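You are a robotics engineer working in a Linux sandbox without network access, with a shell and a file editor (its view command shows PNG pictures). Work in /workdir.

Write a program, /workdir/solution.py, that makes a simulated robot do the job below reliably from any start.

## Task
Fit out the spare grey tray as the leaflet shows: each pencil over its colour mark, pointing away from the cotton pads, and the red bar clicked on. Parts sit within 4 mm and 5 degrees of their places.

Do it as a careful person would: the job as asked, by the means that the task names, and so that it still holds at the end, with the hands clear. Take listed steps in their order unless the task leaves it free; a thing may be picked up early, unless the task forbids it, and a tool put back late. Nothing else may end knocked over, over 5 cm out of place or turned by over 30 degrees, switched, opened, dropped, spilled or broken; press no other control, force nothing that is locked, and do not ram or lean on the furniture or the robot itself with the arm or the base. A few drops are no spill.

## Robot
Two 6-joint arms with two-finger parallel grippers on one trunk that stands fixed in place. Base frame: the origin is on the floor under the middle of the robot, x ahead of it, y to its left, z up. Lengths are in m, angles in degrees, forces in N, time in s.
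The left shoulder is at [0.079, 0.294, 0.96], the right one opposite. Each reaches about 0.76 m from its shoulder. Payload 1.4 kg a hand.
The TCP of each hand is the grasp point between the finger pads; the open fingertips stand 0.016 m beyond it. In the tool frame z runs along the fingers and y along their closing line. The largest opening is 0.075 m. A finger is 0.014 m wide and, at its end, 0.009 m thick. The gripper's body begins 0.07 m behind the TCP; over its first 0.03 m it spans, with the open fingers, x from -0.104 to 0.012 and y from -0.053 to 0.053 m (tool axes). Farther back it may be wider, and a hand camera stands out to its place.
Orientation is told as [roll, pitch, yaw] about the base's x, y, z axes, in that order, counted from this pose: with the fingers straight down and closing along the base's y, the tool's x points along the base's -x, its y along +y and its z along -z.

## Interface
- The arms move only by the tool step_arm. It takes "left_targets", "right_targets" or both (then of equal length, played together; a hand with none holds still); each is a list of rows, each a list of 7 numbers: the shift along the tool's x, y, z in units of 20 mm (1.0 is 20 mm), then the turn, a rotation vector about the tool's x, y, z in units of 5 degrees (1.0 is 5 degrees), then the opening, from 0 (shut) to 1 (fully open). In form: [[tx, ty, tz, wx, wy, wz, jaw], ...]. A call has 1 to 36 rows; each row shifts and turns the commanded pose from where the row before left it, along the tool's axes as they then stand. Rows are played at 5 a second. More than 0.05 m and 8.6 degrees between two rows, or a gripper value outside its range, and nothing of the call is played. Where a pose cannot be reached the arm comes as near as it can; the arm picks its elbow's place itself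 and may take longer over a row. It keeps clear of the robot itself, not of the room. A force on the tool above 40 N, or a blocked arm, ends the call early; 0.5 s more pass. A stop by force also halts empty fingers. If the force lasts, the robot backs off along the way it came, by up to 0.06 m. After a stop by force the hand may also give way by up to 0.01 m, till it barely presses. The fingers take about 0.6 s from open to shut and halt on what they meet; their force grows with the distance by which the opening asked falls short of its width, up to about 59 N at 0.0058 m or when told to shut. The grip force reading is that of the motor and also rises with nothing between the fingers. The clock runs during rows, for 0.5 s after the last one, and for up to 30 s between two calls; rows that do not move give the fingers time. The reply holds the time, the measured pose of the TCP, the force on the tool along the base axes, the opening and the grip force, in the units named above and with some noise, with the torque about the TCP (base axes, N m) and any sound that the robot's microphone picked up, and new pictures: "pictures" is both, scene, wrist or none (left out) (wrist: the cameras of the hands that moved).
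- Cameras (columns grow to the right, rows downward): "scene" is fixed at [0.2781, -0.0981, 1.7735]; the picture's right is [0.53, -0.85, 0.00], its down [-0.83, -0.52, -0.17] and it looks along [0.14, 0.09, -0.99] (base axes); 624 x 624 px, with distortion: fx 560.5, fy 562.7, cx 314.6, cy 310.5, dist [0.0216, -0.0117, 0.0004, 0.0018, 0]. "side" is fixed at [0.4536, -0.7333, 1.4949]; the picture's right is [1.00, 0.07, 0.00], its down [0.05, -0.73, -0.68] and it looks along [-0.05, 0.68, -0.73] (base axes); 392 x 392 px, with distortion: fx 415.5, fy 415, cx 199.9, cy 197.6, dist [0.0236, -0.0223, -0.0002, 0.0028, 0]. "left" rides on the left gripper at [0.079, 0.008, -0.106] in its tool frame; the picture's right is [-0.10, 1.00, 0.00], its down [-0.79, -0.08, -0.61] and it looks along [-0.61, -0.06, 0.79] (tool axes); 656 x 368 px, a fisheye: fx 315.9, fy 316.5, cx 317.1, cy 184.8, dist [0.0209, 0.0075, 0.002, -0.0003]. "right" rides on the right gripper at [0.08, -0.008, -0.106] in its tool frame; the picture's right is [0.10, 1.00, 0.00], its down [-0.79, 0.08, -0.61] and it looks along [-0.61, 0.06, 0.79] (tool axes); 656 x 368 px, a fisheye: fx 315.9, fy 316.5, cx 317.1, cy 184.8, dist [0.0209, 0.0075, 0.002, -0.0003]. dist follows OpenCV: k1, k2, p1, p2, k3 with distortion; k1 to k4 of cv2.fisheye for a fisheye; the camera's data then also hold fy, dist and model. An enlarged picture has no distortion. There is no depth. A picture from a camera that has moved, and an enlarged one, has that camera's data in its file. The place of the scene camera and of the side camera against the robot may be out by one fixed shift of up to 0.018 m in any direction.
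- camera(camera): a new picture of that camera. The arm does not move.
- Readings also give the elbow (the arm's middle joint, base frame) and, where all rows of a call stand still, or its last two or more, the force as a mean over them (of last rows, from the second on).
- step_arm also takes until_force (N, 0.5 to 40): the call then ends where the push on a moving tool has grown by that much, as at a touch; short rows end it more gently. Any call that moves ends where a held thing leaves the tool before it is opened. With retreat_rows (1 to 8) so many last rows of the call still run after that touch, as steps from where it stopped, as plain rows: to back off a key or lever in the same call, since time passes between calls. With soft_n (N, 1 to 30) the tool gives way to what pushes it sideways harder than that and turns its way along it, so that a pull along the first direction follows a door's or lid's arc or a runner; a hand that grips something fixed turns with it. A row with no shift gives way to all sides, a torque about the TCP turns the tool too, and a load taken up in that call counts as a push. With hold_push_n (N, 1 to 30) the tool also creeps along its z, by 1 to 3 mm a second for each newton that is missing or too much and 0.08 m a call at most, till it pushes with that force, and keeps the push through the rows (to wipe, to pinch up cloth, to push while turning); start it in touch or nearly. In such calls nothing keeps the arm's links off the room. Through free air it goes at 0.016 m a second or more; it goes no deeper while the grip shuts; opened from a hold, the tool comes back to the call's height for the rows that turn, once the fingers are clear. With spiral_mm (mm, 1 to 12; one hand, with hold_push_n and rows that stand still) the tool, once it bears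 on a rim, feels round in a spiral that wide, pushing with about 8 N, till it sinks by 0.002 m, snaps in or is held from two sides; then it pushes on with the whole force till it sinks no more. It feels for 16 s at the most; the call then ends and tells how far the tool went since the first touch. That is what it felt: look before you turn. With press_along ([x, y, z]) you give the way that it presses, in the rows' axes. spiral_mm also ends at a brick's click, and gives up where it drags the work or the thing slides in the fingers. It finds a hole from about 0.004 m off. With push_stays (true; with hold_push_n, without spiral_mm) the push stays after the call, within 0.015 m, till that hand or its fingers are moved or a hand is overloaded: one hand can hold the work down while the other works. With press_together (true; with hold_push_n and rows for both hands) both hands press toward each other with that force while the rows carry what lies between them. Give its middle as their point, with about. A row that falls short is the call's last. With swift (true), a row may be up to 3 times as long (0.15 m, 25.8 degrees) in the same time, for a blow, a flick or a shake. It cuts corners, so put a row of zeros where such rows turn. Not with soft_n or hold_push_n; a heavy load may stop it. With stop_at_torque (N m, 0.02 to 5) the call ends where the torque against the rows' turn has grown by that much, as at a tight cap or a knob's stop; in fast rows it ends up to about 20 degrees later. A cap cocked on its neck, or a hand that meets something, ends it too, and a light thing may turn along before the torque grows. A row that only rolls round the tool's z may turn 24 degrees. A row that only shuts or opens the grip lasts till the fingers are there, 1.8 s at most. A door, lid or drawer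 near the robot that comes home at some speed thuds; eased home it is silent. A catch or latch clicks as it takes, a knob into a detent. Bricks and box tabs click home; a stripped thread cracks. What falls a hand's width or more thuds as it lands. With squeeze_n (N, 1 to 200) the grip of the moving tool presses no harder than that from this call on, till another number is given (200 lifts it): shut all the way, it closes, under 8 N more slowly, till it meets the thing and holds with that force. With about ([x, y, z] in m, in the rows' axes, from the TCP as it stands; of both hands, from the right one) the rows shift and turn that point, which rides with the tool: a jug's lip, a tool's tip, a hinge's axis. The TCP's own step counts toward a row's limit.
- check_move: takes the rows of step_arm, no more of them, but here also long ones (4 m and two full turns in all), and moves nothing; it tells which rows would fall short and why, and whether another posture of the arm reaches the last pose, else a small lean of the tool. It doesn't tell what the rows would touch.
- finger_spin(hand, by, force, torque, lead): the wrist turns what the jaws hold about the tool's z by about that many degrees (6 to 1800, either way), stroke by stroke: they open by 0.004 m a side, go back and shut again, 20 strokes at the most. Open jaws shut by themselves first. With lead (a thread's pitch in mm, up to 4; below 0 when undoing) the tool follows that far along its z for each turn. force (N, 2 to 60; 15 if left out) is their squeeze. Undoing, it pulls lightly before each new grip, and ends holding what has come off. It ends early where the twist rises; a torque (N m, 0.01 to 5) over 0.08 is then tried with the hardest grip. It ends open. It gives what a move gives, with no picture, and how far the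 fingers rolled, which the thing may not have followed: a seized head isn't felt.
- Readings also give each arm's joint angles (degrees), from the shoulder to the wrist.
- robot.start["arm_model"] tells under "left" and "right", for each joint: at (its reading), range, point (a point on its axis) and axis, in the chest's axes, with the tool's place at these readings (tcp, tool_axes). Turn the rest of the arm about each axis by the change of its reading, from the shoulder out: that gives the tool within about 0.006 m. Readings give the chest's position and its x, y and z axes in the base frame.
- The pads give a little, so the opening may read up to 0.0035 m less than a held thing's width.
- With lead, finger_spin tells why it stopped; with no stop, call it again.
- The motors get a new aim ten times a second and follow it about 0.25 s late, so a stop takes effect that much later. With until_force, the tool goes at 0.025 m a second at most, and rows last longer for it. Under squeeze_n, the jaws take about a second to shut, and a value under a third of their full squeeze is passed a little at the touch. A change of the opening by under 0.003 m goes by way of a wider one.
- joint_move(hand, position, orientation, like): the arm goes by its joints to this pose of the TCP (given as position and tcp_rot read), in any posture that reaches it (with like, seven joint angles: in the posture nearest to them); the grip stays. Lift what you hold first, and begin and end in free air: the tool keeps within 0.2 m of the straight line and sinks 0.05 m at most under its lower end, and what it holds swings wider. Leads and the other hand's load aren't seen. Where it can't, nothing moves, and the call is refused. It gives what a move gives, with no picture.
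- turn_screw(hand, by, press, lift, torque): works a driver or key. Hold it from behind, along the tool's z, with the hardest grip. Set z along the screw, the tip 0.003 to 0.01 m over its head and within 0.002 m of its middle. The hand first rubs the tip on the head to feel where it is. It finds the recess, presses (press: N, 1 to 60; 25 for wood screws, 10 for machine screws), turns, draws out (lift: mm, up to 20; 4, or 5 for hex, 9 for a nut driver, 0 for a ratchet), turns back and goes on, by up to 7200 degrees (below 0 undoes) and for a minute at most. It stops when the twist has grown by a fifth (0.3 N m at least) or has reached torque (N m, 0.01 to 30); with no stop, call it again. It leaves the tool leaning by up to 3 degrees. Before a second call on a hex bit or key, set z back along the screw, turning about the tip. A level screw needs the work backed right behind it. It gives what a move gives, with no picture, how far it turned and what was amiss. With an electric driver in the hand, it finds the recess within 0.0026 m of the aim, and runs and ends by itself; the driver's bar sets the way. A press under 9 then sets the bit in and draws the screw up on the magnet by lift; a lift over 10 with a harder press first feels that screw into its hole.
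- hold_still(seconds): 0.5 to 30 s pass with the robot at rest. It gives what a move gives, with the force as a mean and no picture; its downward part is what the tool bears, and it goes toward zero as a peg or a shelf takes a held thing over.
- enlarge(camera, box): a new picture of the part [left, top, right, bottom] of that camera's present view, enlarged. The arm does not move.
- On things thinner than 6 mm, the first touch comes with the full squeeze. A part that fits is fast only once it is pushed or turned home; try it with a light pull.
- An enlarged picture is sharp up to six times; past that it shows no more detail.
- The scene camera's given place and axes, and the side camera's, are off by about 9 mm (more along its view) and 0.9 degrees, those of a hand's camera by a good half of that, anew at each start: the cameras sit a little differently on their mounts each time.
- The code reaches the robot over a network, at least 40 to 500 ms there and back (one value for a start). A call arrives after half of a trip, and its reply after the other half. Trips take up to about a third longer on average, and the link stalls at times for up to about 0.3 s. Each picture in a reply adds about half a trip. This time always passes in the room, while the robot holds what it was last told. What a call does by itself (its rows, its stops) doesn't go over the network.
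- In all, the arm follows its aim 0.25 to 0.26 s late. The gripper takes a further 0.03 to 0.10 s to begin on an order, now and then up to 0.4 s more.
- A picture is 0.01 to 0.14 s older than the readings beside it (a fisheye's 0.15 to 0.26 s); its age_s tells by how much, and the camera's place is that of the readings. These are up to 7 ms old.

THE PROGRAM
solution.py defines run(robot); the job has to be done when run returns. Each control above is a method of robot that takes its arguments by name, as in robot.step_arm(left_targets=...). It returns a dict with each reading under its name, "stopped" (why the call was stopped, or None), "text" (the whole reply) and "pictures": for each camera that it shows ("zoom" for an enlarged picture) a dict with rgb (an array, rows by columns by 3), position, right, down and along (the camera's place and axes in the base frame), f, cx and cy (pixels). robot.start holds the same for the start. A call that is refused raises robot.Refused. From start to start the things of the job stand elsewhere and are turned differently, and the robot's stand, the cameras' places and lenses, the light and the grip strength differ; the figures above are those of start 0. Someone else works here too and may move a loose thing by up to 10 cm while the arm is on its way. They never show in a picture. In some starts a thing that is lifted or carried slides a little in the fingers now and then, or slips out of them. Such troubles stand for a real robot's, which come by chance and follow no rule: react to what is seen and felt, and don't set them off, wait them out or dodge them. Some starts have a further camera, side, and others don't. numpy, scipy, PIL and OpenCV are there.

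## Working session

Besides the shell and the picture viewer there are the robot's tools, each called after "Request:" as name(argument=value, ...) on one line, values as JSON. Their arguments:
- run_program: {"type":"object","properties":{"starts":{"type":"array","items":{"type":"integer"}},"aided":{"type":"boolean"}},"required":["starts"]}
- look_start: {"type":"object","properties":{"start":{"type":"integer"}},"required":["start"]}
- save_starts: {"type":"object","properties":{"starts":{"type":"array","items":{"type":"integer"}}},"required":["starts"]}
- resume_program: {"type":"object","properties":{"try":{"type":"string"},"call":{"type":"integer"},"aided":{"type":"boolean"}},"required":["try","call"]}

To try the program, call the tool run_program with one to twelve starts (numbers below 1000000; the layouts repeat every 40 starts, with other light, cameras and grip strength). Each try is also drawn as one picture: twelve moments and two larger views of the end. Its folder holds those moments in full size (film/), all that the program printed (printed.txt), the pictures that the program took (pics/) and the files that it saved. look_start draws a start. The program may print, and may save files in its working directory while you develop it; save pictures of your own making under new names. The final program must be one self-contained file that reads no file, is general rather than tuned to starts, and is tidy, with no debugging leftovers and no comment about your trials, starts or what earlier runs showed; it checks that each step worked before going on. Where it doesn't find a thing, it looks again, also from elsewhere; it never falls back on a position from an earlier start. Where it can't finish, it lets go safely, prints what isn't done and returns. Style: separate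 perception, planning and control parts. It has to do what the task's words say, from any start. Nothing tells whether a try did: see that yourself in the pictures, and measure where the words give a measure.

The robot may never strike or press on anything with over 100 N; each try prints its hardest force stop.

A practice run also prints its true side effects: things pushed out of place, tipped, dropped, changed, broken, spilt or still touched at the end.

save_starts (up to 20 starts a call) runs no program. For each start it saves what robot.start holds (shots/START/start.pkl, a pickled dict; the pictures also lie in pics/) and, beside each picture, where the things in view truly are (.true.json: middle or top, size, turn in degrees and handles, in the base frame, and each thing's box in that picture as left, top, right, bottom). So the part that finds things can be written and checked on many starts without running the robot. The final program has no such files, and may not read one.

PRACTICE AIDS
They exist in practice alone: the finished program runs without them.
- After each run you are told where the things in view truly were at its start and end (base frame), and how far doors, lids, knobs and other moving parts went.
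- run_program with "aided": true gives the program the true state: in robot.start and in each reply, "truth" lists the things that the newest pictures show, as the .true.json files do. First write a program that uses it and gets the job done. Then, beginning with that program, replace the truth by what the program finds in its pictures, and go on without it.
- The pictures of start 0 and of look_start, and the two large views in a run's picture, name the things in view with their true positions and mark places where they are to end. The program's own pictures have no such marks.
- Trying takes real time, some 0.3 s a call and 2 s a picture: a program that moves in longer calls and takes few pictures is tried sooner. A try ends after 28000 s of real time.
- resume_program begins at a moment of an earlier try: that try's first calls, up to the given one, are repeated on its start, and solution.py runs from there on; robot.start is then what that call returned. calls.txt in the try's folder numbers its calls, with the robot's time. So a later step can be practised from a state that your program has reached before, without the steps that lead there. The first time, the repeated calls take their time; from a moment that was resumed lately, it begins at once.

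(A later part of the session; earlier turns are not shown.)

```bash
cd /workdir && cat src/33_find.py src/34_lookout.py
```

```text
def chroma(tones):
    """The hue and saturation of log colours as a point in a plane; grey lies at its origin."""
    r, g, b = np.moveaxis(np.exp(tones - TONES["table"]), -1, 0)
    return np.stack([(r - g) * 2.1, (r + g - 2 * b) * 1.2], -1) / (r + g + b)[..., None]


def likeness(tones, expected, shading=0.0):
    """How well log colours match (0 to 1) a colour that may be up to `shading` darker, or shine if it is dark."""
    wanted = chroma(expected)
    error, vivid = chroma(tones) - wanted, np.linalg.norm(wanted, axis=-1)
    radial = (error * unit(wanted)).sum(-1)
    aside = (error ** 2).sum(-1) - radial ** 2
    level = np.log(np.exp(expected).sum(-1))
    light = np.log(np.exp(tones).sum(-1)) - level
    light = light - np.clip(light, -shading, np.maximum(SHEEN - level, 0))
    return np.exp(-0.5 * (aside / (0.05 + 0.08 * vivid) ** 2 + (radial / (0.06 + 0.25 * vivid)) ** 2
                          + (light / (0.14 + 0.3 * vivid)) ** 2))


def render(solids, eye, rays):
    """What rays meet: its expected log colour, its range, and whether its colour is known."""
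    index, ranges, normals = cast(solids, eye, rays)
    names = np.array([s.material for s in solids] + [UNKNOWN])[index]
    known = names != UNKNOWN
    expected = np.zeros((len(names), 3))
    if known.any():
        expected[known] = tone_of(names[known], normals[known])
    return expected, ranges, known


def first_edge(colours):
    """The place, as a fractional index, of the first marked change in a row of colours."""
    change = np.linalg.norm(np.gradient(colours, axis=0), axis=1)
    peak = np.flatnonzero((change >= ndimage.maximum_filter1d(change, 5)) & (change > 0.5 * change.max()))[0]
    near = np.arange(max(peak - 3, 0), min(peak + 4, len(change)))
    return np.average(near, weights=np.maximum(change[near] - 0.6 * change[peak], 1e-9))


def paint_end(view, part, t, scenery, tint, side):
    """Where a pencil's paint ends, near the blunt end (`side` -1) or the point (1) of a pose.

    Gives how far along the pencil that is from where it is expected, the variance of this, and
    how much more what follows looks like bare wood than like the scenery; None if it does not show.
    Glints on the paint, and the coloured core in the blunt end's face, are passed over.
    """
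    step, eye = 0.25, view.pose[:3, 3]
    outward = np.arange(-30, 32, step)
    local_eye = carry(inverse(t), eye)
    facing = unit(local_eye * [0, 1, 1])
    line = (PAINT[side > 0] + side * outward)[:, None] * X_AXIS + PENCIL_RADIUS * facing
    points = carry(t, line + np.array([0, -1.0, 1.0])[:, None, None] * np.cross(X_AXIS, facing))
    pixels = view.project(points)
    tones = view.sample(pixels).mean(0) - tint
    behind, ranges, known = render(scenery, eye, unit(points[0] - eye))
    shown = view.shows(pixels[0]) & (ranges > np.linalg.norm(points[0] - eye, axis=1) - 1)
    hues, nominal = chroma(tones), chroma(TONES[part.material])
    painted = shown & (outward < 0) & (np.linalg.norm(hues - nominal, axis=1) < 0.5 * np.linalg.norm(nominal))
    if painted.sum() < 16:
        return None
    slant = (local_eye - line[len(line) // 2]) @ X_AXIS / ((local_eye - line[0]) @ facing)
    foreign = np.linalg.norm(hues - np.median(hues[painted], 0), axis=1) / np.linalg.norm(nominal)
    core, glint = 5 * max(-slant, 0) * (side < 0), 6
    foreign = ndimage.grey_closing(np.where(shown, np.minimum(foreign, 0.7), 0.7), int(core / step) + 1)
    foreign = ndimage.uniform_filter1d(ndimage.grey_opening(foreign, int(glint / step) + 1) * shown, 13)
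    rise = np.roll(foreign, -8) - np.roll(ndimage.maximum_filter1d(foreign, 101, origin=50), 8)
    rise[~ndimage.binary_erosion(shown, iterations=14)] = 0
    if rise.max() < 0.2:
        return None
    k = (rise >= ndimage.maximum_filter1d(rise, 13).clip(max(0.2, rise.max() / 2))).argmax()
    edge = outward[k - 14] + step * first_edge(ndimage.gaussian_filter1d(np.exp(tones), 1.0, axis=0)[k - 14:k + 8])
    bare = np.flatnonzero(shown & (np.abs(outward - outward[k] - 4.5) < 3))
    wood = likeness(tones[bare], TONES["cedar"], 0.4) - np.where(known, likeness(tones, behind, 0.25), 0.4)[bare]
    pixel = step / np.linalg.norm(pixels[0, k + 1] - pixels[0, k])
    return side * edge, 0.1 + pixel ** 2 / 2 + slant ** 2, wood.mean()


def along_paint(view, part, t, scenery, tint, held):
    """The motion along a pencil, and end for end unless it is held, that fits a pose to its paint; None if unseen."""
    ends = {side: paint_end(view, part, t, scenery, tint, side) for side in (-1, 1)}
    rows = [(side, *end) for side, end in ends.items() if end]
    if not rows:
        return None
    sides, slides, variances, wood = np.transpose(rows)
    slide = np.average(slides, weights=1 / variances) if np.ptp(slides) < 8 else slides[variances.argmin()]
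    return shift(slide + sum(PAINT)) @ turn(Z_AXIS, 180) if sides @ wood < -0.45 and not held else shift(slide)


class Evidence:
    """Weighs the colours that a view shows around a spot for and against a body lying there."""

    def __init__(self, view, scenery, solids, body_pose):
        self.eye = view.pose[:3, 3]
        corners = np.vstack([s.corners for s in solids])
        half = np.abs(corners).max(0)
        half[1:] = half[1:].max()
        grid = np.array(list(itertools.product(np.linspace(-1, 1, 9), (-1, 1), (-1, 1))))
        outline = view.project(carry(body_pose, grid * (half + [25, 12, 12])))
        region = np.zeros(view.size[::-1], np.uint8)
        cv2.fillConvexPoly(region, cv2.convexHull(np.int32(outline.clip(-3000, 3000))), 1)
        stride = int(math.sqrt(region.sum() / 5000)) + 1
        pixels = np.argwhere(region[::stride, ::stride])[:, ::-1] * float(stride)
        pixels = pixels[view.shows(pixels)]
        self.rays = view.rays(pixels)
        self.tones = view.tone[np.int32(pixels[:, 1]), np.int32(pixels[:, 0])]
        expected, self.ranges, known = render(scenery, self.eye, self.rays)
        ground = known & ~np.isfinite(cast(placed(solids, body_pose), self.eye, self.rays)[1])
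        self.tint = np.median((self.tones - expected)[ground], 0) if ground.sum() > 20 else np.zeros(3)
        self.tones = self.tones - self.tint
        self.without = np.where(known, likeness(self.tones, expected, 0.25), 0.4)

    def gain(self, solids, body_pose):
        """How much better the colours are explained with the body: in all, and per pixel of it."""
        expected, ranges, known = render(placed(solids, body_pose), self.eye, self.rays)
        shown = known & (ranges < self.ranges + 1)
        gains = (likeness(self.tones, expected + 0.1, 0.3) - self.without)[shown]
        return gains.sum(), gains.sum() / (len(gains) + 5)


class Sighting:
    """A part's pose fitted in a view, with how well the picture bears it out.

    With `ranging` off, the picture is not trusted for the part's distance from the camera.
    A sighting is `clear`, `likely`, `ruled_out`, or none of these where the picture shows too little.
    """

    def __init__(self, view, part, guess, covariance, scenery, evidence, ranging):
        values, vectors = np.linalg.eigh(covariance)
        spread = vectors * np.sqrt(values.clip(1e-6))
        eye = carry(inverse(guess), view.pose[:3, 3])
        away = np.zeros(6)
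        if not ranging:
            seen = Outline(view, part.solids, guess, scenery).points
            away[:3] = 4 * unit(unit(seen - eye).sum(0))
        reach = min(22.0, 3 + 6 * view.focal[0] / np.linalg.norm(eye))
        fit = Fit([view], part.solids, guess, np.column_stack([spread, away]), scenery, reach)
        self.pose, self.share, self.covariance = guess @ nudge(spread @ fit.state[:6]), fit.share, covariance
        self.doubt = spread @ np.linalg.inv(fit.information)[:6, :6] @ spread.T
        self.gain, self.mean_gain = evidence.gain(part.solids, fit.pose)
        self.merit = max(self.gain, 0.1) * self.share ** 2 * (1 + 0.15 * guess[2, 2]) * (0.6 if guess[2, 2] < -0.5 else 1)
        self.clear = fit.count > 25 and self.share > 0.75
        self.likely = (fit.count > (2 if self.mean_gain > 0.4 else 12)
                       and self.share > (0.45 if self.mean_gain > 0.12 else 0.62 if self.mean_gain > -0.15 else 0.8))
        self.ruled_out = not self.likely and (self.mean_gain < -0.15 or fit.missed > 6 and self.share < 0.4)


def sight(view, part, guesses, scenery, loyal=True, held=False):
    """The best sighting of a part out of some guesses, each a pose and its covariance.

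    When `loyal`, a likely sighting from the first guess gives way only to a clearly better one.
    """
    evidence = Evidence(view, scenery, part.solids, guesses[0][0])
    first, *others = (Sighting(view, part, *guess, scenery, evidence, not held) for guess in guesses)
    if loyal and first.likely:
        others = [s for s in others if any(s.gain > gain * max(first.gain, 10) and s.merit > merit * first.merit
                                           for gain, merit in ((1.1, 1.15), (1.0, 1.4)))]
    best = max([first] + others, key=lambda s: s.merit)
    if part.kind == "pencil":
        motion = along_paint(view, part, best.pose, scenery, evidence.tint, held)
        best.clear = False
        if motion is not None:
            pinned = np.diag([0.05, 1, 1, 1, 1, 1]) @ adjoint(pose(motion[:3, :3]))
            best = Sighting(view, part, best.pose @ motion, pinned @ best.covariance @ pinned.T, scenery, evidence, not held)
    return best


class Survey:
    """The work area as some views from one place show it, searched for parts by their colours."""

    CELL, HEIGHT = 1.5, 6.0

    def __init__(self, views, world, blinds=()):
        self.views, self.world, self.blinds = views, world, list(blinds)
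        self.xs, self.ys = np.arange(*WORK_X, self.CELL), np.arange(*WORK_Y, self.CELL)
        self.tones = np.zeros((len(self.ys), len(self.xs), 3), np.float32)
        self.shown = np.zeros(self.tones.shape[:2], bool)
        for view in sorted(views, key=lambda v: v.focal[0]):
            tones, shown = overhead(view, np.eye(4), self.xs, self.ys, self.HEIGHT, silhouette(view, self.blinds))
            self.tones[shown] = tones[shown]
            self.shown |= shown
        solids = world.solids()
        index = self._paint(solids)
        names = np.array([s.material for s in solids] + [UNKNOWN])[index]
        error = self.tones - np.array([TONES.get(s.material, TONES["wall"]) for s in solids])[index]
        ground = self.shown & np.isin(names, GROUNDS)
        if ground.any():
            cast_off = np.median(error[ground], 0)
            light = (error - cast_off).mean(2)
            ground &= np.abs(error - cast_off - light[..., None]).max(2) < 0.08
            field = np.zeros_like(light)
            for limit in (0.5, 0.2):
                weight = np.float32(ground & (np.abs(light - field) < limit))
                field = cv2.blur(weight * light, (75, 75)) / (cv2.blur(weight, (75, 75)) + 0.02)
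            self.tones -= np.float32(cast_off + field[..., None])

    def _paint(self, solids):
        """Which solid covers each cell, as seen from the camera (-1: none)."""
        eye = self.views[0].pose[:3, 3]
        index = np.full(self.shown.shape, -1, np.int32)
        for i in np.argsort([s.corners[:, 2].max() for s in solids]):
            offsets = solids[i].corners - eye
            flat = eye[:2] + offsets[:, :2] * (self.HEIGHT - eye[2]) / np.minimum(offsets[:, 2:], -5)
            cells = np.int32((flat - [self.xs[0], self.ys[0]]) / self.CELL * 4).clip(-30000, 30000)
            cv2.fillConvexPoly(index, cv2.convexHull(cells), int(i), shift=2)
        return index

    def lines(self, part, count):
        """Level poses along which the part's colour shows, likeliest first."""
        solids = self.world.solids(part)
        index = self._paint(solids)
        expected = np.array([TONES.get(s.material, TONES["wall"]) for s in solids] + [np.zeros(3)])[index]
        plain = np.array([s.material in GROUNDS for s in solids] + [False])[index]
        behind = np.where(plain, likeness(self.tones, expected, 0.1), likeness(self.tones, expected, 0.6))
        pale = part.material in ("pads", "divider")
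        own = likeness(self.tones, TONES[part.material] + 0.05, 0.1 if pale else 0.55)
        alike = np.array([s.material == part.material for s in solids] + [False])[index]
        colour = np.float32(self.shown * ~ndimage.binary_dilation(alike) * own ** 2 / (own + behind + 0.02))
        length, narrow, wide = 2 * part.half[0], 2 * part.half[1:].min(), 2 * part.half[1:].max()
        inner = (length * 0.95, wide * 0.9 if pale or part.kind == "block" else narrow)
        sizes = [tuple(int(v / self.CELL / 2) * 2 + 1 for v in size)
                 for size in (inner, (length + 12, wide + 14), (length + 24, wide + 26))]
        hollow = np.prod(sizes[1]) / np.prod(sizes[2])
        side = int(np.hypot(*colour.shape))
        peaks = []
        for yaw in np.arange(0, 180, 2.0 if length > 100 else 5.0):
            warp = cv2.getRotationMatrix2D((colour.shape[1] / 2, colour.shape[0] / 2), yaw, 1)
            warp[:, 2] += (side - np.array(colour.shape[::-1])) / 2
            turned = cv2.warpAffine(colour, warp, (side, side))
            body, near, far = (cv2.blur(turned, size) for size in sizes)
            score = body - (far - hollow * near) / (1 - hollow)
            for _ in range(2):
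                _, best, _, spot = cv2.minMaxLoc(score)
                cv2.circle(score, spot, int(20 / self.CELL), -1, -1)
                cell = cv2.invertAffineTransform(warp) @ [*spot, 1]
                peaks.append((best, cell * self.CELL + [self.xs[0], self.ys[0]], yaw))
        chosen = []
        for score, spot, yaw in sorted(peaks, key=lambda p: -p[0]):
            offsets = [np.abs((spot - c[:2, 3]) @ c[:2, :2]) for c in chosen]
            if score > 0.15 and all(x > length / 2 or y > wide / 2 + 8 for x, y in offsets):
                chosen.append(shift(*spot, self.HEIGHT) @ turn(Z_AXIS, yaw))
        return chosen[:count]

    def best_view(self, t):
        def merit(view):
            pixel = view.project(t[:3, 3])
            return min(np.r_[pixel, view.size - pixel].min(), 110) * math.sqrt(view.focal[0])
        return max(self.views, key=merit)

    def examine(self, part, guesses):
        """The best fit of a part out of some level poses that it may lie in."""
        lying = [self.world.lying(part, level) for level in guesses] + part.homed(guesses[0])
        return sight(self.best_view(guesses[0]), part, lying, self.world.solids(part) + self.blinds, loyal=False)

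    def along(self, part, line):
        """Level poses in which a part would show its colour along a line."""
        eye = self.views[0].pose[:3, 3]
        guesses = []
        for lie in part.lies():
            level = line @ lie
            height = self.world.resting(part, level)[2, 3]
            level[:3, 3] = eye + (line[:3, 3] - eye) * (height - eye[2]) / (self.HEIGHT - eye[2])
            guesses.append(level @ shift(9.0 if part.kind == "pencil" else 0.0))
        return guesses

    def in_store(self, part):
        """The part's pose if it lies in the rack or stands in its holder."""
        if part.kind == "pencil":
            rows = np.abs(self.ys - RACK_Y) < 70
            own = likeness(self.tones[rows], TONES[part.material] + 0.05, 0.55) * self.shown[rows]
            eye = self.views[0].pose[:3, 3]
            seen_at = eye[0] + (RACK_X - eye[0]) * (self.HEIGHT - eye[2]) / (RACK_Z - eye[2])
            x = RACK_X[np.interp(seen_at, self.xs, ndimage.uniform_filter1d(own.mean(0), 3)).argmax()]
            sighting = self.examine(part, [shift(x, RACK_Y) @ turn(Z_AXIS, a) for a in (-90, 90)])
            return sighting if sighting.share > 0.7 and sighting.mean_gain > 0.25 else None
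        if part.material == "divider":
            sighting = self.examine(part, [shift(*DIVIDER_STAND)])
            return sighting if sighting.likely else None
        return None

    def find(self, part):
        """The part's likeliest pose; None if nothing looks enough like it."""
        sightings = []
        for line in self.lines(part, 3):
            sighting = self.examine(part, self.along(part, line))
            if sighting.share > 0.45 and sighting.mean_gain > (0.0 if sighting.share > 0.85 else 0.17):
                sightings.append(sighting)
                if sighting.share > 0.75 and sighting.mean_gain > 0.25:
                    break
        best = max(sightings, key=lambda s: s.share * (s.mean_gain + 0.1), default=None)
        if best and len(part.repeats):
            other = self.examine(part, [levelled(best.pose) @ shift(slide) for slide in part.repeats])
            best = other if other.likely and other.merit > 1.1 * best.merit else best
        return best
class Lookout:
    """Takes pictures, and keeps the world and the hands' models true to what they show."""

    TILES = ((40, -280), (40, 0), (40, 280), (250, -260), (250, 0), (250, 260))
    USUAL_BOARD = shift(330, 0, BOARD_HEIGHT)

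    def __init__(self, robot, world):
        self.robot, self.world = robot, world
        self.cameras = [name for name in ("scene", "side") if name in robot.start["pictures"]]
        self.board = None

    def survey(self, camera):
        """The work area as a fixed camera shows it; None if the board cannot be made out."""
        whole = View(self.robot.camera(camera=camera)["pictures"][camera])
        known = self.board is not None
        whole.pose = inverse(self.board if known else self.USUAL_BOARD) @ whole.given
        solids, spread = self.world.board + self.world.tray, np.diag([20, 20, 20, 1.2, 1.2, 1.2]) ** 2
        blinds = placed(CHEST, whole.pose @ inverse(whole.given))
        guesses = match_board(whole, solids, range(-6, 7, 3) if known else range(-30, 31, 3), 100 if known else 400, blinds)
        fix = max((CameraFix([whole], solids, guess, spread, reach=10) for guess in guesses), key=lambda f: f.count)
        if fix.share < 0.35:
            return None
        whole.pose = fix.pose
        tiles = [self._zoom(camera, whole, spot) for spot in self.TILES]
        whole.pose = CameraFix(tiles, solids, fix.pose, spread / 9, reach=8).pose
        board = whole.given @ inverse(whole.pose)
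        self.board = self.board if known else board
        return Survey(tiles + [whole], self.world, placed(CHEST, inverse(board)))

    def _zoom(self, camera, whole, spot):
        half = whole.size[0] * 0.185
        middle = np.clip(whole.project(np.array([*spot, 0.0])), half, whole.size - half)
        corners = [int(v) for v in np.r_[middle - half, middle + half]]
        return View(self.robot.enlarge(camera=camera, box=corners)["pictures"]["zoom"])

    def locate(self, survey, parts):
        """Looks for parts in a survey. Each takes the pose found; those not found lose theirs."""
        for part in parts:
            part.pose = None
        for part in reversed(parts):
            sighting = survey.in_store(part)
            part.seated = sighting is not None
            sighting = sighting or survey.find(part)
            part.pose = sighting and part.upright(sighting.pose)

    def look(self, arm, others, without):
        """A picture from a hand's camera, which also corrects that hand's model.

        `others` are further solids that may hide things; `without` is a part not to rely on.
        """
        view, model, world = arm.picture(), arm.model, self.world
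        marks = world.board + world.tray + world.shapes(lambda part: part.seated and part is not without)
        loose = world.shapes(lambda part: not part.seated or part is without)
        guess, doubt, chest = view.pose, model.doubt(), placed(CHEST, model.base)
        riders = (placed(hand_mask(arm.opening) + arm.load, inverse(model.mount))
                  + placed(loose + others + chest, inverse(guess)))
        reach = 5 + 3 * math.sqrt(4 * np.trace(doubt[:3, :3]) + 30 * np.trace(doubt[3:, 3:]))
        fix = CameraFix([view], marks, guess, doubt, riders, min(reach, 30))
        if fix.share < 0.72 and (reach > 30 or fix.missed > 60):
            view.pose = guess
            guesses = match_board(view, marks, range(-12, 13, 3), 110, placed(riders, guess))[:2]
            guesses += [shift(x, y) @ guess for x, y in ((0, 30), (0, -30), (20, 0), (-20, 0))]
            fixes = [CameraFix([view], marks, other, model.doubt(loose=True), riders, 25) for other in guesses]
            better = [f for f in fixes if f.share > max(fix.share + 0.12, 0.68) and f.count > 120]
            if better:
                fix = max(better, key=lambda f: f.share)
                model.loosen()
        view.fixed = fix.share > (0.68 if reach > 30 else 0.56) and fix.count > 25
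        view.at_odds = not view.fixed and fix.missed > 100
        if view.fixed:
            model.correct(fix.pose, fix.information)
        view.pose, view.hand = model.camera(), placed(hand_mask(arm.opening), model.tool()) + chest
        return view

    def track(self, view, part):
        """Finds a part anew in a hand's view, near where it was or else anywhere. Tells whether it is found."""
        world, sighting = self.world, None
        if part.pose is not None:
            guesses = [(part.pose, lying_spread(part.pose, 3, *((0.4, 0.4) if part.seated else (0.9, 1.3)), 2))]
            if not part.seated:
                guesses += [world.lying(part, levelled(part.pose) @ shift(slide)) for slide in (0, -7, 7, *part.repeats)]
                guesses += part.homed(part.pose)
            sighting = sight(view, part, guesses, world.solids(part) + view.hand)
        if sighting is None or not sighting.likely:
            sighting = Survey([view], world, view.hand).find(part)
            part.seated = part.seated and sighting is None
        if sighting is not None:
            part.pose = part.upright(sighting.pose)
        return sighting is not None

    def pin_down(self, views, part):
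        """Takes note of how views from two sides show a part that may lie anyhow at about its pose."""
        world, line = self.world, shift(*part.pose[:3, 3]) @ turn(Z_AXIS, heading(part.pose[:3, 0]))
        rolls = part.rolls + ((45, -45) if part.kind in ("wall", "bar") else ())
        guesses = [part.pose] + [guess for guess, _ in part.homed(part.pose)]
        guesses += [world.resting(part, line @ turn(X_AXIS, roll)) for roll in rolls]
        scenes = [(view, world.solids(part) + view.hand) for view in views]
        scenes = [(view, scenery, Evidence(view, scenery, part.solids, part.pose)) for view, scenery in scenes]
        best = 0.0
        for guess in guesses:
            covariance, sightings = np.diag([4, 4, 5, 12 * (part.kind != "pencil"), 5, 4]) ** 2, []
            for view, scenery, evidence in scenes * 2:
                sightings.append(Sighting(view, part, guess, covariance, scenery, evidence, True))
                guess, covariance = sightings[-1].pose, sightings[-1].doubt + covariance / 16
            first, second = sightings[-2:]
            if first.likely and second.likely and first.merit * second.merit > best:
                best, part.pose = first.merit * second.merit, part.upright(guess)

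    def in_hand(self, view, arm):
        """The tool's pose on the part that a hand holds, as its view shows it; None if the part is not there."""
        pads = shift(z=FINGERTIP - 4)
        spread = np.diag([1.5, 0.4, 1.2, 1.0, 1.2, 0.8]) ** 2
        slides = (0,) if arm.part.kind == "pencil" else (0, -5, 5, *arm.part.repeats[:2])
        holds = [shift(slide) @ arm.grasp.hold @ pads for slide in slides]
        guesses = [(arm.pose @ pads @ inverse(hold), adjoint(hold) @ spread @ adjoint(hold).T) for hold in holds]
        sighting = sight(view, arm.part, guesses, self.world.solids() + view.hand, held=True)
        if sighting.likely:
            return inverse(sighting.pose) @ arm.pose
        return None if sighting.ruled_out else arm.grasp.hold

    def offered(self, view, giver, where):
        """The pose of a part that the other hand holds near `where`; None if it is not there."""
        fingers = placed(hand_mask(giver.opening), where @ giver.grasp.hold)
        spread = np.diag([3.0, 3.0, 3.0, 1.5, 1.5, 1.5]) ** 2
        guesses = [(where @ shift(0, y), spread) for y in (0, 6, -6)]
        guesses += [(where @ shift(slide), spread) for slide in giver.part.repeats[:2]]
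        sighting = sight(view, giver.part, guesses, self.world.solids() + view.hand + fingers, held=True)
        if sighting.likely:
            return sighting.pose
        return None if sighting.ruled_out else where

    def in_place(self, view, part, earlier=None):
        """The sighting of a part that should sit in its place, but may have caught on something.

        How a block is tilted shows only with an `earlier` sighting from another side.
        """
        spread = (2.0, 6.0) if part.kind == "block" else (0.6, 1.0)
        guesses = [(part.goal, lying_spread(part.goal, 2, *spread, 2))]
        if part.kind == "block" and earlier and earlier.likely:
            guesses = [(earlier.pose, earlier.doubt + lying_spread(earlier.pose, 0.5, 0.5, 1.0, 0.5))]
        offsets = ((-10, 0), (9, 0)) if part.kind == "pencil" else ((-6, 0), (6, 0), (0, -4), (0, 4))
        guesses += [self.world.lying(part, part.goal @ shift(x, y)) for x, y in offsets]
        sighting = sight(view, part, guesses, self.world.solids(part) + view.hand)
        ray = (sighting.pose - view.pose)[:3, 3]
        sighting.pose = shift(*ray * max(part.goal[2, 3] - sighting.pose[2, 3], 0) / ray[2]) @ sighting.pose
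        return sighting
```

```bash
cd /workdir && cat src/60_job.py
```

```text
# ======================================================================
# Control: the job
# ======================================================================


class GiveUp(Exception):
    """The job cannot be finished."""


class Scout:
    """Moves the cameras to where they show what has to be known."""

    SWEEP = ((170, -220, 0), (200, 0, 0), (170, 220, 0), (0, 220, 0), (0, 0, 0), (0, -240, 0))

    def __init__(self, lookout, crew, world):
        self.lookout, self.crew, self.world = lookout, crew, world

    def look(self, arm, without=None):
        """A look from where a hand is, and is to go on from."""
        view = self.lookout.look(arm, self.crew.beside(arm), without)
        if view.at_odds:
            self.take_bearings(arm)
            raise Setback("the board does not show where it should")
        return view

    def take_bearings(self, arm):
        """Looks at the board from higher up. Tells whether it shows where it was believed to be."""
        arm.model.loosen()
        for swing in (40, -40, 0) if len(self.crew.at_work()) == 1 else ():
            self.aim(arm, (40, 0, 0), [swing], 190)
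            believed = arm.pose
            if self.lookout.look(arm, [], None).fixed:
                return gap(believed, arm.pose)[0] < 5
        return False

    def aim(self, arm, spot, swings, distance, slant=10):
        """Points a hand at a spot, turned by one of `swings` from the arm's line of reach, as far as it can."""
        reach = heading(np.asarray(spot) - carry(arm.model.base, arm.kinematics.points[0]))
        target = vantage(arm.model, spot, [reach + swing for swing in swings], distance, slant)
        if target is not None:
            with contextlib.suppress(OutOfReach):
                self.crew.travel(arm, target)

    def look_from(self, arm, spot, swings, distance, without=None, slant=10):
        self.aim(arm, spot, swings, distance, slant)
        view = self.lookout.look(arm, self.crew.beside(arm), without)
        if view.at_odds and not self.take_bearings(arm):
            raise Setback("the board does not show where it should")
        return view

    def first_survey(self):
        for arm in self.crew.at_work():
            arm.anchor()
            self.crew.swing_aside(arm)
        surveys = (self.lookout.survey(camera) for camera in self.lookout.cameras)
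        survey = next((survey for survey in surveys if survey), None)
        if survey is None:
            raise Setback("the board does not show")
        self.lookout.locate(survey, self.world.parts)
        for model in self.crew.models.values():
            model.begin(self.lookout.board)

    def calibrate(self, hand):
        """Finds the camera's seat on a hand, and the arm's errors, from a few looks at the tray."""
        arm = self.crew.call_up(hand)
        model, views = arm.model, []
        for y, swing, distance in ((60, 45, 160), (-60, -50, 110), (0, 0, 130), (60, 50, 100), (0, 0, 80)):
            views.append(self.look_from(arm, (10, y, 0), [swing], distance))
            if model.mount is model.lens:
                mount = fit_mount(views, model.lens, arm.opening)
                model.mount = model.mount if mount is None else mount
        mount = fit_mount(views, model.lens, arm.opening)
        if mount is None or sum(view.fixed for view in views) < 2:
            raise Setback("its pictures do not match the board and the fingers")
        model.mount = mount

    def study(self, part):
        """Looks from two sides at a part that may lie anyhow. Tells whether it is found."""
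        arm, spot = self.crew.call_up(self.side_of(part.pose[:3, 3])), part.pose[:3, 3]
        views = [self.look_from(arm, spot, [swing], 110, part, slant=20) for swing in (-45, 45)]
        found = any(self.lookout.track(view, part) for view in reversed(views))
        if found:
            self.lookout.pin_down(views, part)
        return found

    def side_of(self, spot):
        return "left" if carry(self.lookout.board, spot)[1] > 0 else "right"

    def search(self, part):
        """Looks for a part with the fixed cameras, and then with the hands' cameras all over the board."""
        self.crew.call_up()
        for camera in self.lookout.cameras:
            survey = self.lookout.survey(camera)
            if survey:
                self.lookout.locate(survey, [part])
            if part.pose is not None and self.study(part):
                return
            self.crew.call_up()
        for spot in self.SWEEP:
            part.pose = None
            view = self.look_from(self.crew.call_up(self.side_of(spot)), spot, [0], 150)
            if self.lookout.track(view, part) and self.study(part):
                return
        part.pose = None
        raise Setback("it is nowhere to be seen")

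    def inspect(self, part, view=None):
        """Takes note of how a part sits in its place. Unless a view leaves no doubt, it looks from the side."""
        arm, block = self.crew.nearest(), part.kind == "block"
        along = heading(part.goal[:3, 0]) - heading(part.goal[:3, 3] - arm.model.stand[:3, 3])
        sightings = [s for s in [view and self.lookout.in_place(view, part)] if s and s.likely]
        settled = sightings and not block and sightings[0].clear and part.sits(sightings[0].pose, 0.6)
        wanted = 2 if block else len(sightings) + (not settled)
        for swing, distance in ((90, 90), (40, 110), (150, 100)):
            if len(sightings) < wanted:
                view = self.look_from(arm, part.goal[:3, 3], [along - swing, along + swing], distance, part,
                                      slant=25 if block else 10)
                sightings += [s for s in [self.lookout.in_place(view, part, *sightings[-1:])] if s.likely]
        part.seen_at(sightings[-1].pose if sightings else None)

    def review(self):
        """Looks over all that has been laid loose into the tray, and more closely where it seems to have moved."""
        for kind, y in (("pencil", PENCIL_Y), ("block", DIVIDER_Y + 45)):
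            view = self.look_from(self.crew.nearest(), (0, y, RIM_Z), [0], 110)
            for part in self.world.parts:
                if part.fitted and part.kind == kind:
                    sighting = self.lookout.in_place(view, part)
                    if not (sighting.likely and part.sits(sighting.pose)):
                        self.inspect(part)


class Fitter:
    """Picks parts up and brings them to their places."""

    def __init__(self, scout):
        self.scout, self.lookout, self.crew, self.world = scout, scout.lookout, scout.crew, scout.world

    def planner(self, part):
        return Planner(self.world, self.crew.models, part)

    def fit(self, part):
        """Brings a part to its place. One that is nearly there, and cannot be taken again, is left."""
        for _ in range(6):
            if part.pose is None:
                self.scout.search(part)
            if part.kind == "bar" and self.crew.latched:
                part.seen_at(part.goal)
            elif part.kind != "bar" and part.sits(part.pose, 3):
                self.scout.inspect(part)
            if part.fitted:
                return
            plan = self.planner(part).plan()
            if part.sits(part.pose, 3) and (len(part.tried) > 6 or plan is None):
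                part.left = True
                return
            arm, plan = self.approach(part, plan)
            part.tried.append(plan.grasp)
            if isinstance(plan, Drag):
                self.draw(arm, part, plan)
            else:
                self.take(arm, part, plan)
                self.deliver(arm)
            if part.fitted:
                return
        raise Setback("it has only been moved about")

    def approach(self, part, plan):
        """Brings a hand before a part until its own look bears the plan out. Tells the arm, and the plan by then."""
        studied = False
        for _ in range(5):
            if plan is None:
                part.pose = None
                raise Setback("no hand can take it where it lies")
            arm = self.crew.call_up(plan.grasp.hand)
            part.tried.append(plan.grasp)
            self.crew.travel(arm, outlook(arm.model, plan.tool, part))
            view = self.scout.look(arm, part)
            part.tried.pop()
            if not self.lookout.track(view, part) and not studied:
                studied = self.scout.study(part)
                if not studied:
                    part.pose = None
                    raise Setback("it is not where it was")
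            plan = self.planner(part).plan(plan.grasp)
            if plan and plan.grasp.hand == arm.hand:
                if max(gap(arm.pose, outlook(arm.model, plan.tool, part))) < 18:
                    return arm, plan
        raise Setback("it does not keep still")

    def take(self, arm, part, pick):
        part.pose, part.seated, arm.heard = None, False, ""
        arm.set_jaw(pick.opening)
        arm.move([backed_off(pick.tool, 16)])
        self.grip(arm, part, pick.grasp, pick.tool)
        arm.creep(shift(z=8) @ arm.pose)
        arm.move([off_chest(arm.model, shift(z=HOVER - 8) @ arm.pose, arm.points(), 20)])

    def draw(self, arm, part, drag):
        """Presses the shut fingertips on a part and draws it along."""
        lying, part.pose, part.seated = levelled(part.pose), None, False
        arm.set_jaw(0, squeeze_n=12)
        arm.move([shift(z=12) @ drag.tool])
        arm.creep(drag.tool)
        come = arm.press(4, [*drag.shifts[2:-1:2], drag.shifts[-1]])
        arm.creep(shift(z=12) @ arm.pose)
        part.pose = self.world.resting(part, shift(*come) @ lying)
        arm.move([off_chest(arm.model, shift(z=HOVER) @ arm.pose, arm.points(), 20)])
        arm.open_wide()

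    def grip(self, arm, part, grasp, tool):
        """Moves open fingers round a part, down onto the ground if it is that low, and shuts them on it."""
        arm.creep(tool)
        arm.settle(tool, 1.5)
        if gap(arm.pose, tool)[0] > 4:
            raise Setback("the fingers have met something")
        grounds = [solid for solid in self.world.solids(part) if solid.material in GROUNDS]
        if clearance(grounds, carry(tool, hand_points(math.ceil(grasp.width))[0])).min() < 2:
            arm.creep(shift(z=-4) @ tool)
        arm.set_jaw(0, squeeze_n=12 if part.material == "pads" else 25)
        if not max(grasp.width - 6, 0.8) < arm.opening < grasp.width + (7 if part.kind == "bar" else 4):
            raise Setback("the fingers have not shut on it")
        offset = step_of(inverse(tool) @ arm.pose)
        arm.part, arm.grasp = part, grasp._replace(hold=grasp.hold @ nudge(offset * [1, 0, 1, 0, 1, 0]),
                                                   width=max(grasp.width, arm.opening))

    def check_hold(self, arm):
        """Takes note of how the hand's camera now shows the part in the hand."""
        view = self.scout.look(arm)
        hold = self.lookout.in_hand(view, arm) if arm.opening > 0.8 else None
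        if hold is None:
            raise Setback("it does not show in the hand")
        arm.grasp = arm.grasp._replace(hold=hold)

    def deliver(self, arm):
        """Brings a held part to its place, or to a free spot from which it can be taken better."""
        part = arm.part
        way = self.planner(part).onward(arm.grasp)
        for _ in range(5):
            if way is None:
                raise Setback("it cannot be brought to its place as it is held")
            if isinstance(way, Handover):
                arm = self.hand_over(arm, way)
            else:
                self.crew.travel(arm, shift(z=HOVER) @ way.place @ arm.grasp.hold)
                self.check_hold(arm)
            way = self.planner(part).onward(arm.grasp, way)
            if isinstance(way, Put) and max(gap(arm.part_pose, shift(z=HOVER) @ way.place)) < 14:
                break
        else:
            raise Setback("it does not keep still in the hand")
        settings = {"wall": self.slot_in, "pencil": self.lay, "block": self.nest, "bar": self.click_on}
        (settings[part.kind] if way.final else self.lower)(arm, way.place)
        self.let_go(arm, way)
        if way.final and part.kind == "bar":
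            if not arm.latched:
                raise Setback("it has come off again")
            part.seen_at(part.goal)
        elif way.final:
            self.scout.inspect(part, None if part.kind == "wall" else self.scout.look(arm, part))
            if not part.fitted:
                raise Setback("it does not sit in its place")

    def hand_over(self, giver, meeting):
        """Passes a part to the other hand, and tells which arm that is."""
        part, grasp = giver.part, meeting.grasp
        taker = self.crew.arms[grasp.hand]
        taker.heard = ""
        self.crew.travel(giver, meeting.place @ giver.grasp.hold)
        self.check_hold(giver)
        taker.set_jaw(grasp.width + 24)
        where = giver.part_pose
        self.crew.travel(taker, where @ grasp.hold @ shift(z=-75))
        for back in (65, 35):
            taker.move([where @ grasp.hold @ shift(z=-back)])
            where = self.lookout.offered(self.scout.look(taker), giver, where)
            if where is None:
                raise Setback("the other hand does not see it")
        taker.move([where @ grasp.hold @ shift(z=-16)])
        self.grip(taker, part, grasp, where @ grasp.hold)
        giver.set_jaw(giver.grasp.width + 12)
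        giver.part = None
        giver.move([giver.pose @ shift(z=-55)], 6)
        giver.open_wide()
        self.crew.park(giver)
        return taker

    @staticmethod
    def lower(arm, place):
        tool = place @ arm.grasp.hold
        arm.move([shift(z=12) @ tool])
        arm.settle(shift(z=12) @ tool, 1.8)
        if arm.creep(tool) < 5:
            arm.settle(tool, 1.5)

    def lay(self, arm, place):
        """Brings a pencil over its notches, and corrects its place along them by a last look."""
        self.lower(arm, place)
        self.check_hold(arm)
        arm.settle(place @ arm.grasp.hold, (1.8, 0.9, 2.0))

    def nest(self, arm, place):
        """Lowers a block between the ribs of its pocket, a little aside each time that it catches on one."""
        axes = np.abs(arm.part.goal[:3, :3])
        for aside in (0, 0, 1.5, -1.5):
            aim = place @ shift(y=aside)
            arm.move([shift(z=10) @ aim @ arm.grasp.hold], 6)
            self.check_hold(arm)
            arm.settle(shift(z=10) @ aim @ arm.grasp.hold, axes @ (1.5, 0.9, 2.0))
            if arm.creep(shift(z=-1.5) @ aim @ arm.grasp.hold) < 3.6:
                arm.settle(shift(z=0.5) @ aim @ arm.grasp.hold, axes @ (1.3, 4.0, 3.5))
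                return
        raise Setback("it does not go down into its pocket")

    def slot_in(self, arm, place):
        """Dips one end of a wall into the tray, slides that end home, and lets the other follow."""
        part = arm.part
        depth, insets = (21.0, (1.8, 4.0, 0.0, 2.5)) if part.material == "divider" else (24.5, (6.0, 8.0, 4.0))

        def at(inset, height, tilt):
            return dipped(part, place, arm.grasp.hold, inset, height, tilt)

        for inset in insets:
            arm.move([at(inset, RIM_Z + 6, DIP)], 8)
            self.check_hold(arm)
            arm.settle(at(inset, RIM_Z + 6, DIP), 1.3)
            if (arm.creep(at(inset, depth, DIP)) < 4.5
                    and arm.creep(at(-3, depth, DIP), at(-3, depth - 1, 0), at(-1, 15, 0)) < 4.5
                    and arm.creep(at(0, FLOOR_Z - 1.5, 0)) < 5.5):
                return
            self.lift(arm, RIM_Z + 8)
        raise Setback("it does not go down its slots")

    def click_on(self, arm, place):
        """Sets the bar's legs over the rim and presses it down, a little aside each time that it does not snap.

        The fingers open before the joints ease, so that they do not pull it off again.
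        """
        for force, x, y in ((20, 0, 0), (27, 0, 0), (24, 2.5, 0), (24, -2.5, 0), (24, 0, 1.5), (24, 0, -1.5)):
            self.lower(arm, shift(x, y, 2) @ place)
            arm.press(force)
            if arm.latched:
                arm.set_jaw(arm.grasp.width + 7, ease=False)
                return
            self.lift(arm, RIM_Z + 12)
            self.check_hold(arm)
        raise Setback("it does not click on")

    @staticmethod
    def lift(arm, height):
        """Raises a hand until it and its load are above a height."""
        rise = height - carry(arm.pose, arm.points())[:, 2].min()
        if rise > 0:
            arm.move([shift(z=rise) @ arm.pose], 5, learn=False)

    def let_go(self, arm, put):
        part, where = arm.part, arm.part_pose
        arm.set_jaw(put.opening)
        fast = put.final and part.kind in ("wall", "bar")
        part.pose, arm.part = part.upright(where if fast else self.world.resting(part, levelled(where))), None
        arm.creep(backed_off(arm.pose, 12))
        arm.move([off_chest(arm.model, shift(z=HOVER) @ arm.pose, arm.points(), 20)])
        arm.open_wide()

    def free_hands(self):
        """After a setback: lays down what a hand still holds, and leaves the hands open and clear."""
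        for arm in sorted(self.crew.at_work(), key=lambda arm: arm.part is not None):
            if arm.part and (arm.opening < max(arm.grasp.width - 6, 0.8) or arm.part.kind == "bar" and arm.latched):
                arm.part = None
            if arm.part:
                self.crew.call_up(arm.hand)
                self.lift(arm, RIM_Z + 35)
                put = self.planner(arm.part).aside(arm.grasp)
                self.crew.travel(arm, shift(z=RIM_Z + 35) @ put.place @ arm.grasp.hold)
                self.lower(arm, put.place)
                self.let_go(arm, put)
            elif not arm.idle:
                arm.set_jaw(max(arm.jaw, arm.opening + 5), ease=not arm.latched)
                arm.creep(backed_off(arm.pose, 12))
                self.lift(arm, RIM_Z + 15)
                arm.open_wide()


class Job:
    """The leaflet's steps in their order, each checked and begun anew where it has not worked."""

    def __init__(self, robot):
        self.troubles = (Setback, robot.Refused)
        self.world = World()
        self.crew = Crew(robot, self.world)
        self.scout = Scout(Lookout(robot, self.world), self.crew, self.world)
        self.fitter = Fitter(self.scout)

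    def persist(self, name, step, attempts):
        for attempt in range(attempts):
            try:
                if attempt:
                    self.fitter.free_hands()
                return step()
            except self.troubles as trouble:
                print(f"{name}: {trouble}")
        raise GiveUp(name)

    def do(self):
        self.persist("first survey", self.scout.first_survey, 3)
        for hand in self.crew.arms:
            self.persist(f"{hand} camera", functools.partial(self.scout.calibrate, hand), 3)
        self.persist("red bar", self.close, 6)
        self.persist("review", self.scout.review, 3)

    def close(self):
        """Clicks the bar on, once all else is seen to be in its place."""
        *contents, bar = self.world.parts
        if bar.tried and bar.pose is None:
            self.scout.search(bar)
        self.complete(contents)
        self.fitter.fit(bar)

    def complete(self, parts):
        """Fits those of some parts that are not in their places, until a review finds them all there."""
        for _ in range(3):
            for part in parts:
                if not (part.fitted or part.left):
                    self.persist(part.name, functools.partial(self.fitter.fit, part), 6)
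            self.persist("review", self.scout.review, 3)
            if all(part.fitted or part.left for part in parts):
                return
        raise GiveUp("parts do not stay in their places")

    def withdraw(self):
        self.fitter.free_hands()
        self.crew.call_up()


def run(robot):
    job = Job(robot)
    try:
        job.do()
    except GiveUp as step:
        print(f"Given up at: {step}")
    try:
        job.persist("withdrawing", job.withdraw, 3)
    except GiveUp:
        print("Not done: the hands are not clear")
    missing = [part.name for part in job.world.parts if not part.fitted]
    print("Not done: " + ", ".join(missing) if missing else "The tray is fitted out.")
```

```bash
cd /workdir && cat src/50_arm.py
```

```text
# ======================================================================
# Control: the arms
# ======================================================================


class Setback(Exception):
    """A step has not worked and has to be begun anew."""


class OutOfReach(Setback):
    """An arm has come as near to a pose as it can."""


class Arm:
    """Moves a hand through true poses in the board's frame, leading each joint by its friction.

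    `part` is what the hand holds, `grasp` how it holds it, and `idle` tells that the fingers stand
    wide open and clear of things. A move that is cut short is a Setback.
    """

    LEAST_STEP = 0.12

    def __init__(self, robot, hand):
        self.robot, self.hand = robot, hand
        self.kinematics = Kinematics(robot.start, hand)
        self.command = tool_reading(robot.start, hand)
        lens = inverse(self.command) @ View(robot.start["pictures"][hand]).given
        self.model = HandModel(self.kinematics, lens, self.kinematics.solve(self.command))
        self.lag = Lag(self.kinematics)
        self.jaw, self.part, self.grasp, self.heard, self.idle = FULL_OPENING, None, None, "", True
        self._note(robot.start)

    @property
    def pose(self):
        return self.model.tool()

    @property
    def part_pose(self):
        return self.pose @ inverse(self.grasp.hold)

    @property
    def latched(self):
        """Tells whether a clip has been heard to take, and has not been heard to come off since."""
        return max(self.heard.rfind("snap"), self.heard.rfind("click")) > self.heard.rfind("pop")

    @property
    def load(self):
        """The solids of what the hand holds, in the tool's frame."""
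        return placed(self.part.solids, inverse(self.grasp.hold)) if self.part else []

    def points(self):
        """Points on the hand and its load, in the tool's frame."""
        load = [carry(inverse(self.grasp.hold), self.part.points)] if self.part else []
        return np.vstack([*hand_points(math.ceil(max(self.opening, self.jaw))), *load])

    def _note(self, reply, path=()):
        self.reply = reply
        self.opening = reply[self.hand + "_opening"] * 1000
        self.heard += str(reply.get("heard", ""))
        self.model.pass_through([*path, self.kinematics.solve(tool_reading(reply, self.hand))])

    def anchor(self):
        """Makes the commanded pose the one that the arm stands at, a little off the robot's body if need be."""
        for _ in range(4):
            self.command = tool_reading(self.reply, self.hand)
            angles = Rotation.from_matrix((self.command @ DOWN)[:3, :3]).as_euler("xyz", degrees=True)
            try:
                self._note(self.robot.joint_move(hand=self.hand, position=(self.command[:3, 3] / 1000).tolist(),
                                                 orientation=angles.tolist()))
                if not self.reply["stopped"]:
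                    return
            except self.robot.Refused:
                rows = [self._row(shift(6, 0, 3) @ self.command) for _ in range(3)]
                self._note(self.robot.step_arm(**{self.hand + "_targets": rows}))

    def _row(self, command):
        step, self.command = step_of(inverse(self.command) @ command), command
        return np.r_[step[:3] / 20, step[3:] / 5, self.jaw / FULL_OPENING].tolist()

    def _play(self, rows, path=(), **options):
        """Plays rows that lead along a path of joint readings."""
        for first in range(0, len(rows), 36):
            reply = self.robot.step_arm(**{self.hand + "_targets": rows[first:first + 36]}, **options)
            if reply["stopped"] or any("out of reach" in key for key in reply):
                self._note(reply)
                self.anchor()
                raise Setback(reply["stopped"]) if reply["stopped"] else OutOfReach(f"the {self.hand} arm falls short")
            self._note(reply, path[first:first + 36][:-1])

    def follow(self, path, learn=True):
        """Takes the joint readings along a path, and learns from what is left how far to lead them."""
        joints, way, run, commands = self.model.joints, np.zeros(6), np.zeros(6), [self.command]
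        for wanted in path:
            moving = np.abs(wanted - joints) > self.LEAST_STEP
            step = np.where(moving, wanted - joints, 0)
            run = np.where(step * way < 0, 0, run) + np.abs(step)
            joints, way = joints + step, np.where(moving, np.sign(step), way)
            aim = self.kinematics.within_limits(joints + self.lag.expected(joints, way))
            commands += between(commands[-1], self.kinematics.forward(aim), 48, 8.4)
        self._play([self._row(command) for command in commands[1:]], path)
        if learn:
            self.lag.learn(joints, way * (run > 0.5), aim - self.model.joints, np.linalg.norm(run))

    def swing(self, joints):
        """Turns all joints evenly to some readings."""
        count = int(np.abs(joints - self.model.joints).max() / 5) + 1
        self.follow(np.linspace(self.model.joints, joints, count + 1)[1:])

    def move(self, targets, pace=10.0, learn=True):
        """Goes in straight lines through true poses, `pace` mm a row."""
        poses = [self.pose]
        for target in targets:
            poses += between(poses[-1], target, pace, min(7.0, pace / 3))
        joints, play, path = self.model.joints, self.model.play, []
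        for t in poses[1:]:
            link = self.model.joints_for(t)
            play = np.clip(play - (link - joints - play), -self.model.BACKLASH, self.model.BACKLASH)
            joints = link - play
            path.append(joints)
        self.follow(path, learn)

    def creep(self, *targets):
        """A slow move that may touch things. Tells how far (mm) the hand has stayed above its aim."""
        self.move(targets, 3.5, learn=False)
        return (self.pose - targets[-1])[2, 3]

    def settle(self, target, tolerance):
        """Repeats the last bit of a move that has ended too far off along one of the board's axes."""
        for _ in range(3):
            if np.any(np.abs(self.pose - target)[:3, 3] > tolerance):
                self.creep(target)

    def press(self, force, shifts=()):
        """Pushes straight down with a force (N) for a moment, and goes on pushing through some level shifts.

        The wrist gives way to the friction, so the command is led on until the hand has followed.
        It ends early where the hand drops off what it pushes on, and tells how far it came until then.
        """
        push = {"hold_push_n": force, "press_along": (-self.command[2, :3]).tolist()}
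        self._play([self._row(self.command)] * 10, **push)
        start, come = self.pose, np.zeros(3)
        for step in np.repeat(shifts, 3, axis=0):
            miss = (step - come) * (1, 1, 0)
            if miss @ unit(step) > min(8, np.linalg.norm(shifts[-1]) / 6):
                aim = shift(*miss @ self.model.base[:3, :3]) @ self.command
                self._play([self._row(command) for command in between(self.command, aim, 6, 8)], **push)
                if (self.pose - start)[2, 3] < come[2] - 4:
                    break
                come = (self.pose - start)[:3, 3]
        self.anchor()
        return come * (1, 1, 0)

    def _ease(self):
        """Rows after which the joints rest within their friction, pressing on nothing."""
        joints = self.model.joints
        middle = joints + self.lag.expected(joints, np.zeros(6))
        band = 0.5 * np.abs(joints + self.lag.expected(joints, np.ones(6)) - middle)
        eased = np.clip(self.kinematics.solve(self.command), middle - band, middle + band)
        return [self._row(command) for command in between(self.command, self.kinematics.forward(eased), 48, 8.4)]

    def set_jaw(self, opening, ease=True, **options):
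        """Opens or shuts the fingers, by default once the joints have eased."""
        rows = self._ease() if ease else []
        self.jaw, self.idle = float(np.clip(opening, 0, FULL_OPENING)), False
        self._play(rows + [self._row(self.command)], **options)

    def open_wide(self, *targets):
        """Opens the hand as far as the chest leaves room for, here and at some poses that it is to go to."""
        opening = next((opening for opening in (FULL_OPENING, 62, 50, 40) if all(
            chest_room(self.model, t, np.vstack(hand_points(int(opening)))) > 15 for t in (self.pose, *targets))), 30)
        if opening != self.jaw:
            self.set_jaw(opening)
        self.idle = True

    def picture(self):
        """A picture from the hand at rest, with the camera's pose as the readings give it."""
        self._play(self._ease(), pictures="wrist")
        view = View(self.reply["pictures"][self.hand])
        view.pose = self.model.camera()
        return view


class Crew:
    """Both arms: the one at work is routed over all obstacles, the other waits at the side."""

    GATE, PARK = (340, 280, 1000, 0), (60, 560, 1010, 90)

    def __init__(self, robot, world):
        self.world, self.parked = world, set()
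        self.arms = {hand: Arm(robot, hand) for hand in ("left", "right")}
        self.models = {hand: arm.model for hand, arm in self.arms.items()}

    @staticmethod
    def _joints(arm, station):
        x, y, z, yaw = station
        side = 1 if arm.hand == "left" else -1
        return arm.kinematics.solve(shift(x, side * y, z) @ turn(Z_AXIS, side * yaw) @ DOWN)

    @property
    def latched(self):
        return any(arm.latched for arm in self.arms.values())

    def at_work(self):
        return [arm for arm in self.arms.values() if arm not in self.parked]

    def nearest(self):
        """The arm that is at work, or else the one whose shoulder is nearer to the tray."""
        return min(self.at_work() or self.arms.values(), key=lambda arm: np.linalg.norm(arm.model.stand[:2, 3]))

    def beside(self, arm):
        """The solids of the other hand and its load, if it is at work too."""
        return [solid for other in self.at_work() if other is not arm
                for solid in placed(sum(hand_solids(other.opening), []) + other.load, other.pose)]

    def swing_aside(self, arm):
        """Parks an arm that stands high over the table."""
        arm.swing(self._joints(arm, self.PARK))
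        self.parked.add(arm)

    def park(self, arm):
        if arm not in self.parked:
            self.travel(arm, arm.model.tool_at(self._joints(arm, self.GATE)))
            self.swing_aside(arm)

    def call_up(self, hand=None):
        """Gives the work area to one arm, or clears it."""
        for arm in self.at_work():
            if arm.hand != hand:
                self.park(arm)
        return self.arms.get(hand)

    def travel(self, arm, target):
        if arm in self.parked:
            self.parked.remove(arm)
            arm.swing(self._joints(arm, self.GATE))
        if arm.idle:
            arm.open_wide(target)
        way = route(arm.model, target, arm.points(), self.world.obstacles() + self.beside(arm))
        arm.follow([arm.model.joints_for(t) for t in way])
        if arm.idle:
            arm.open_wide()
```

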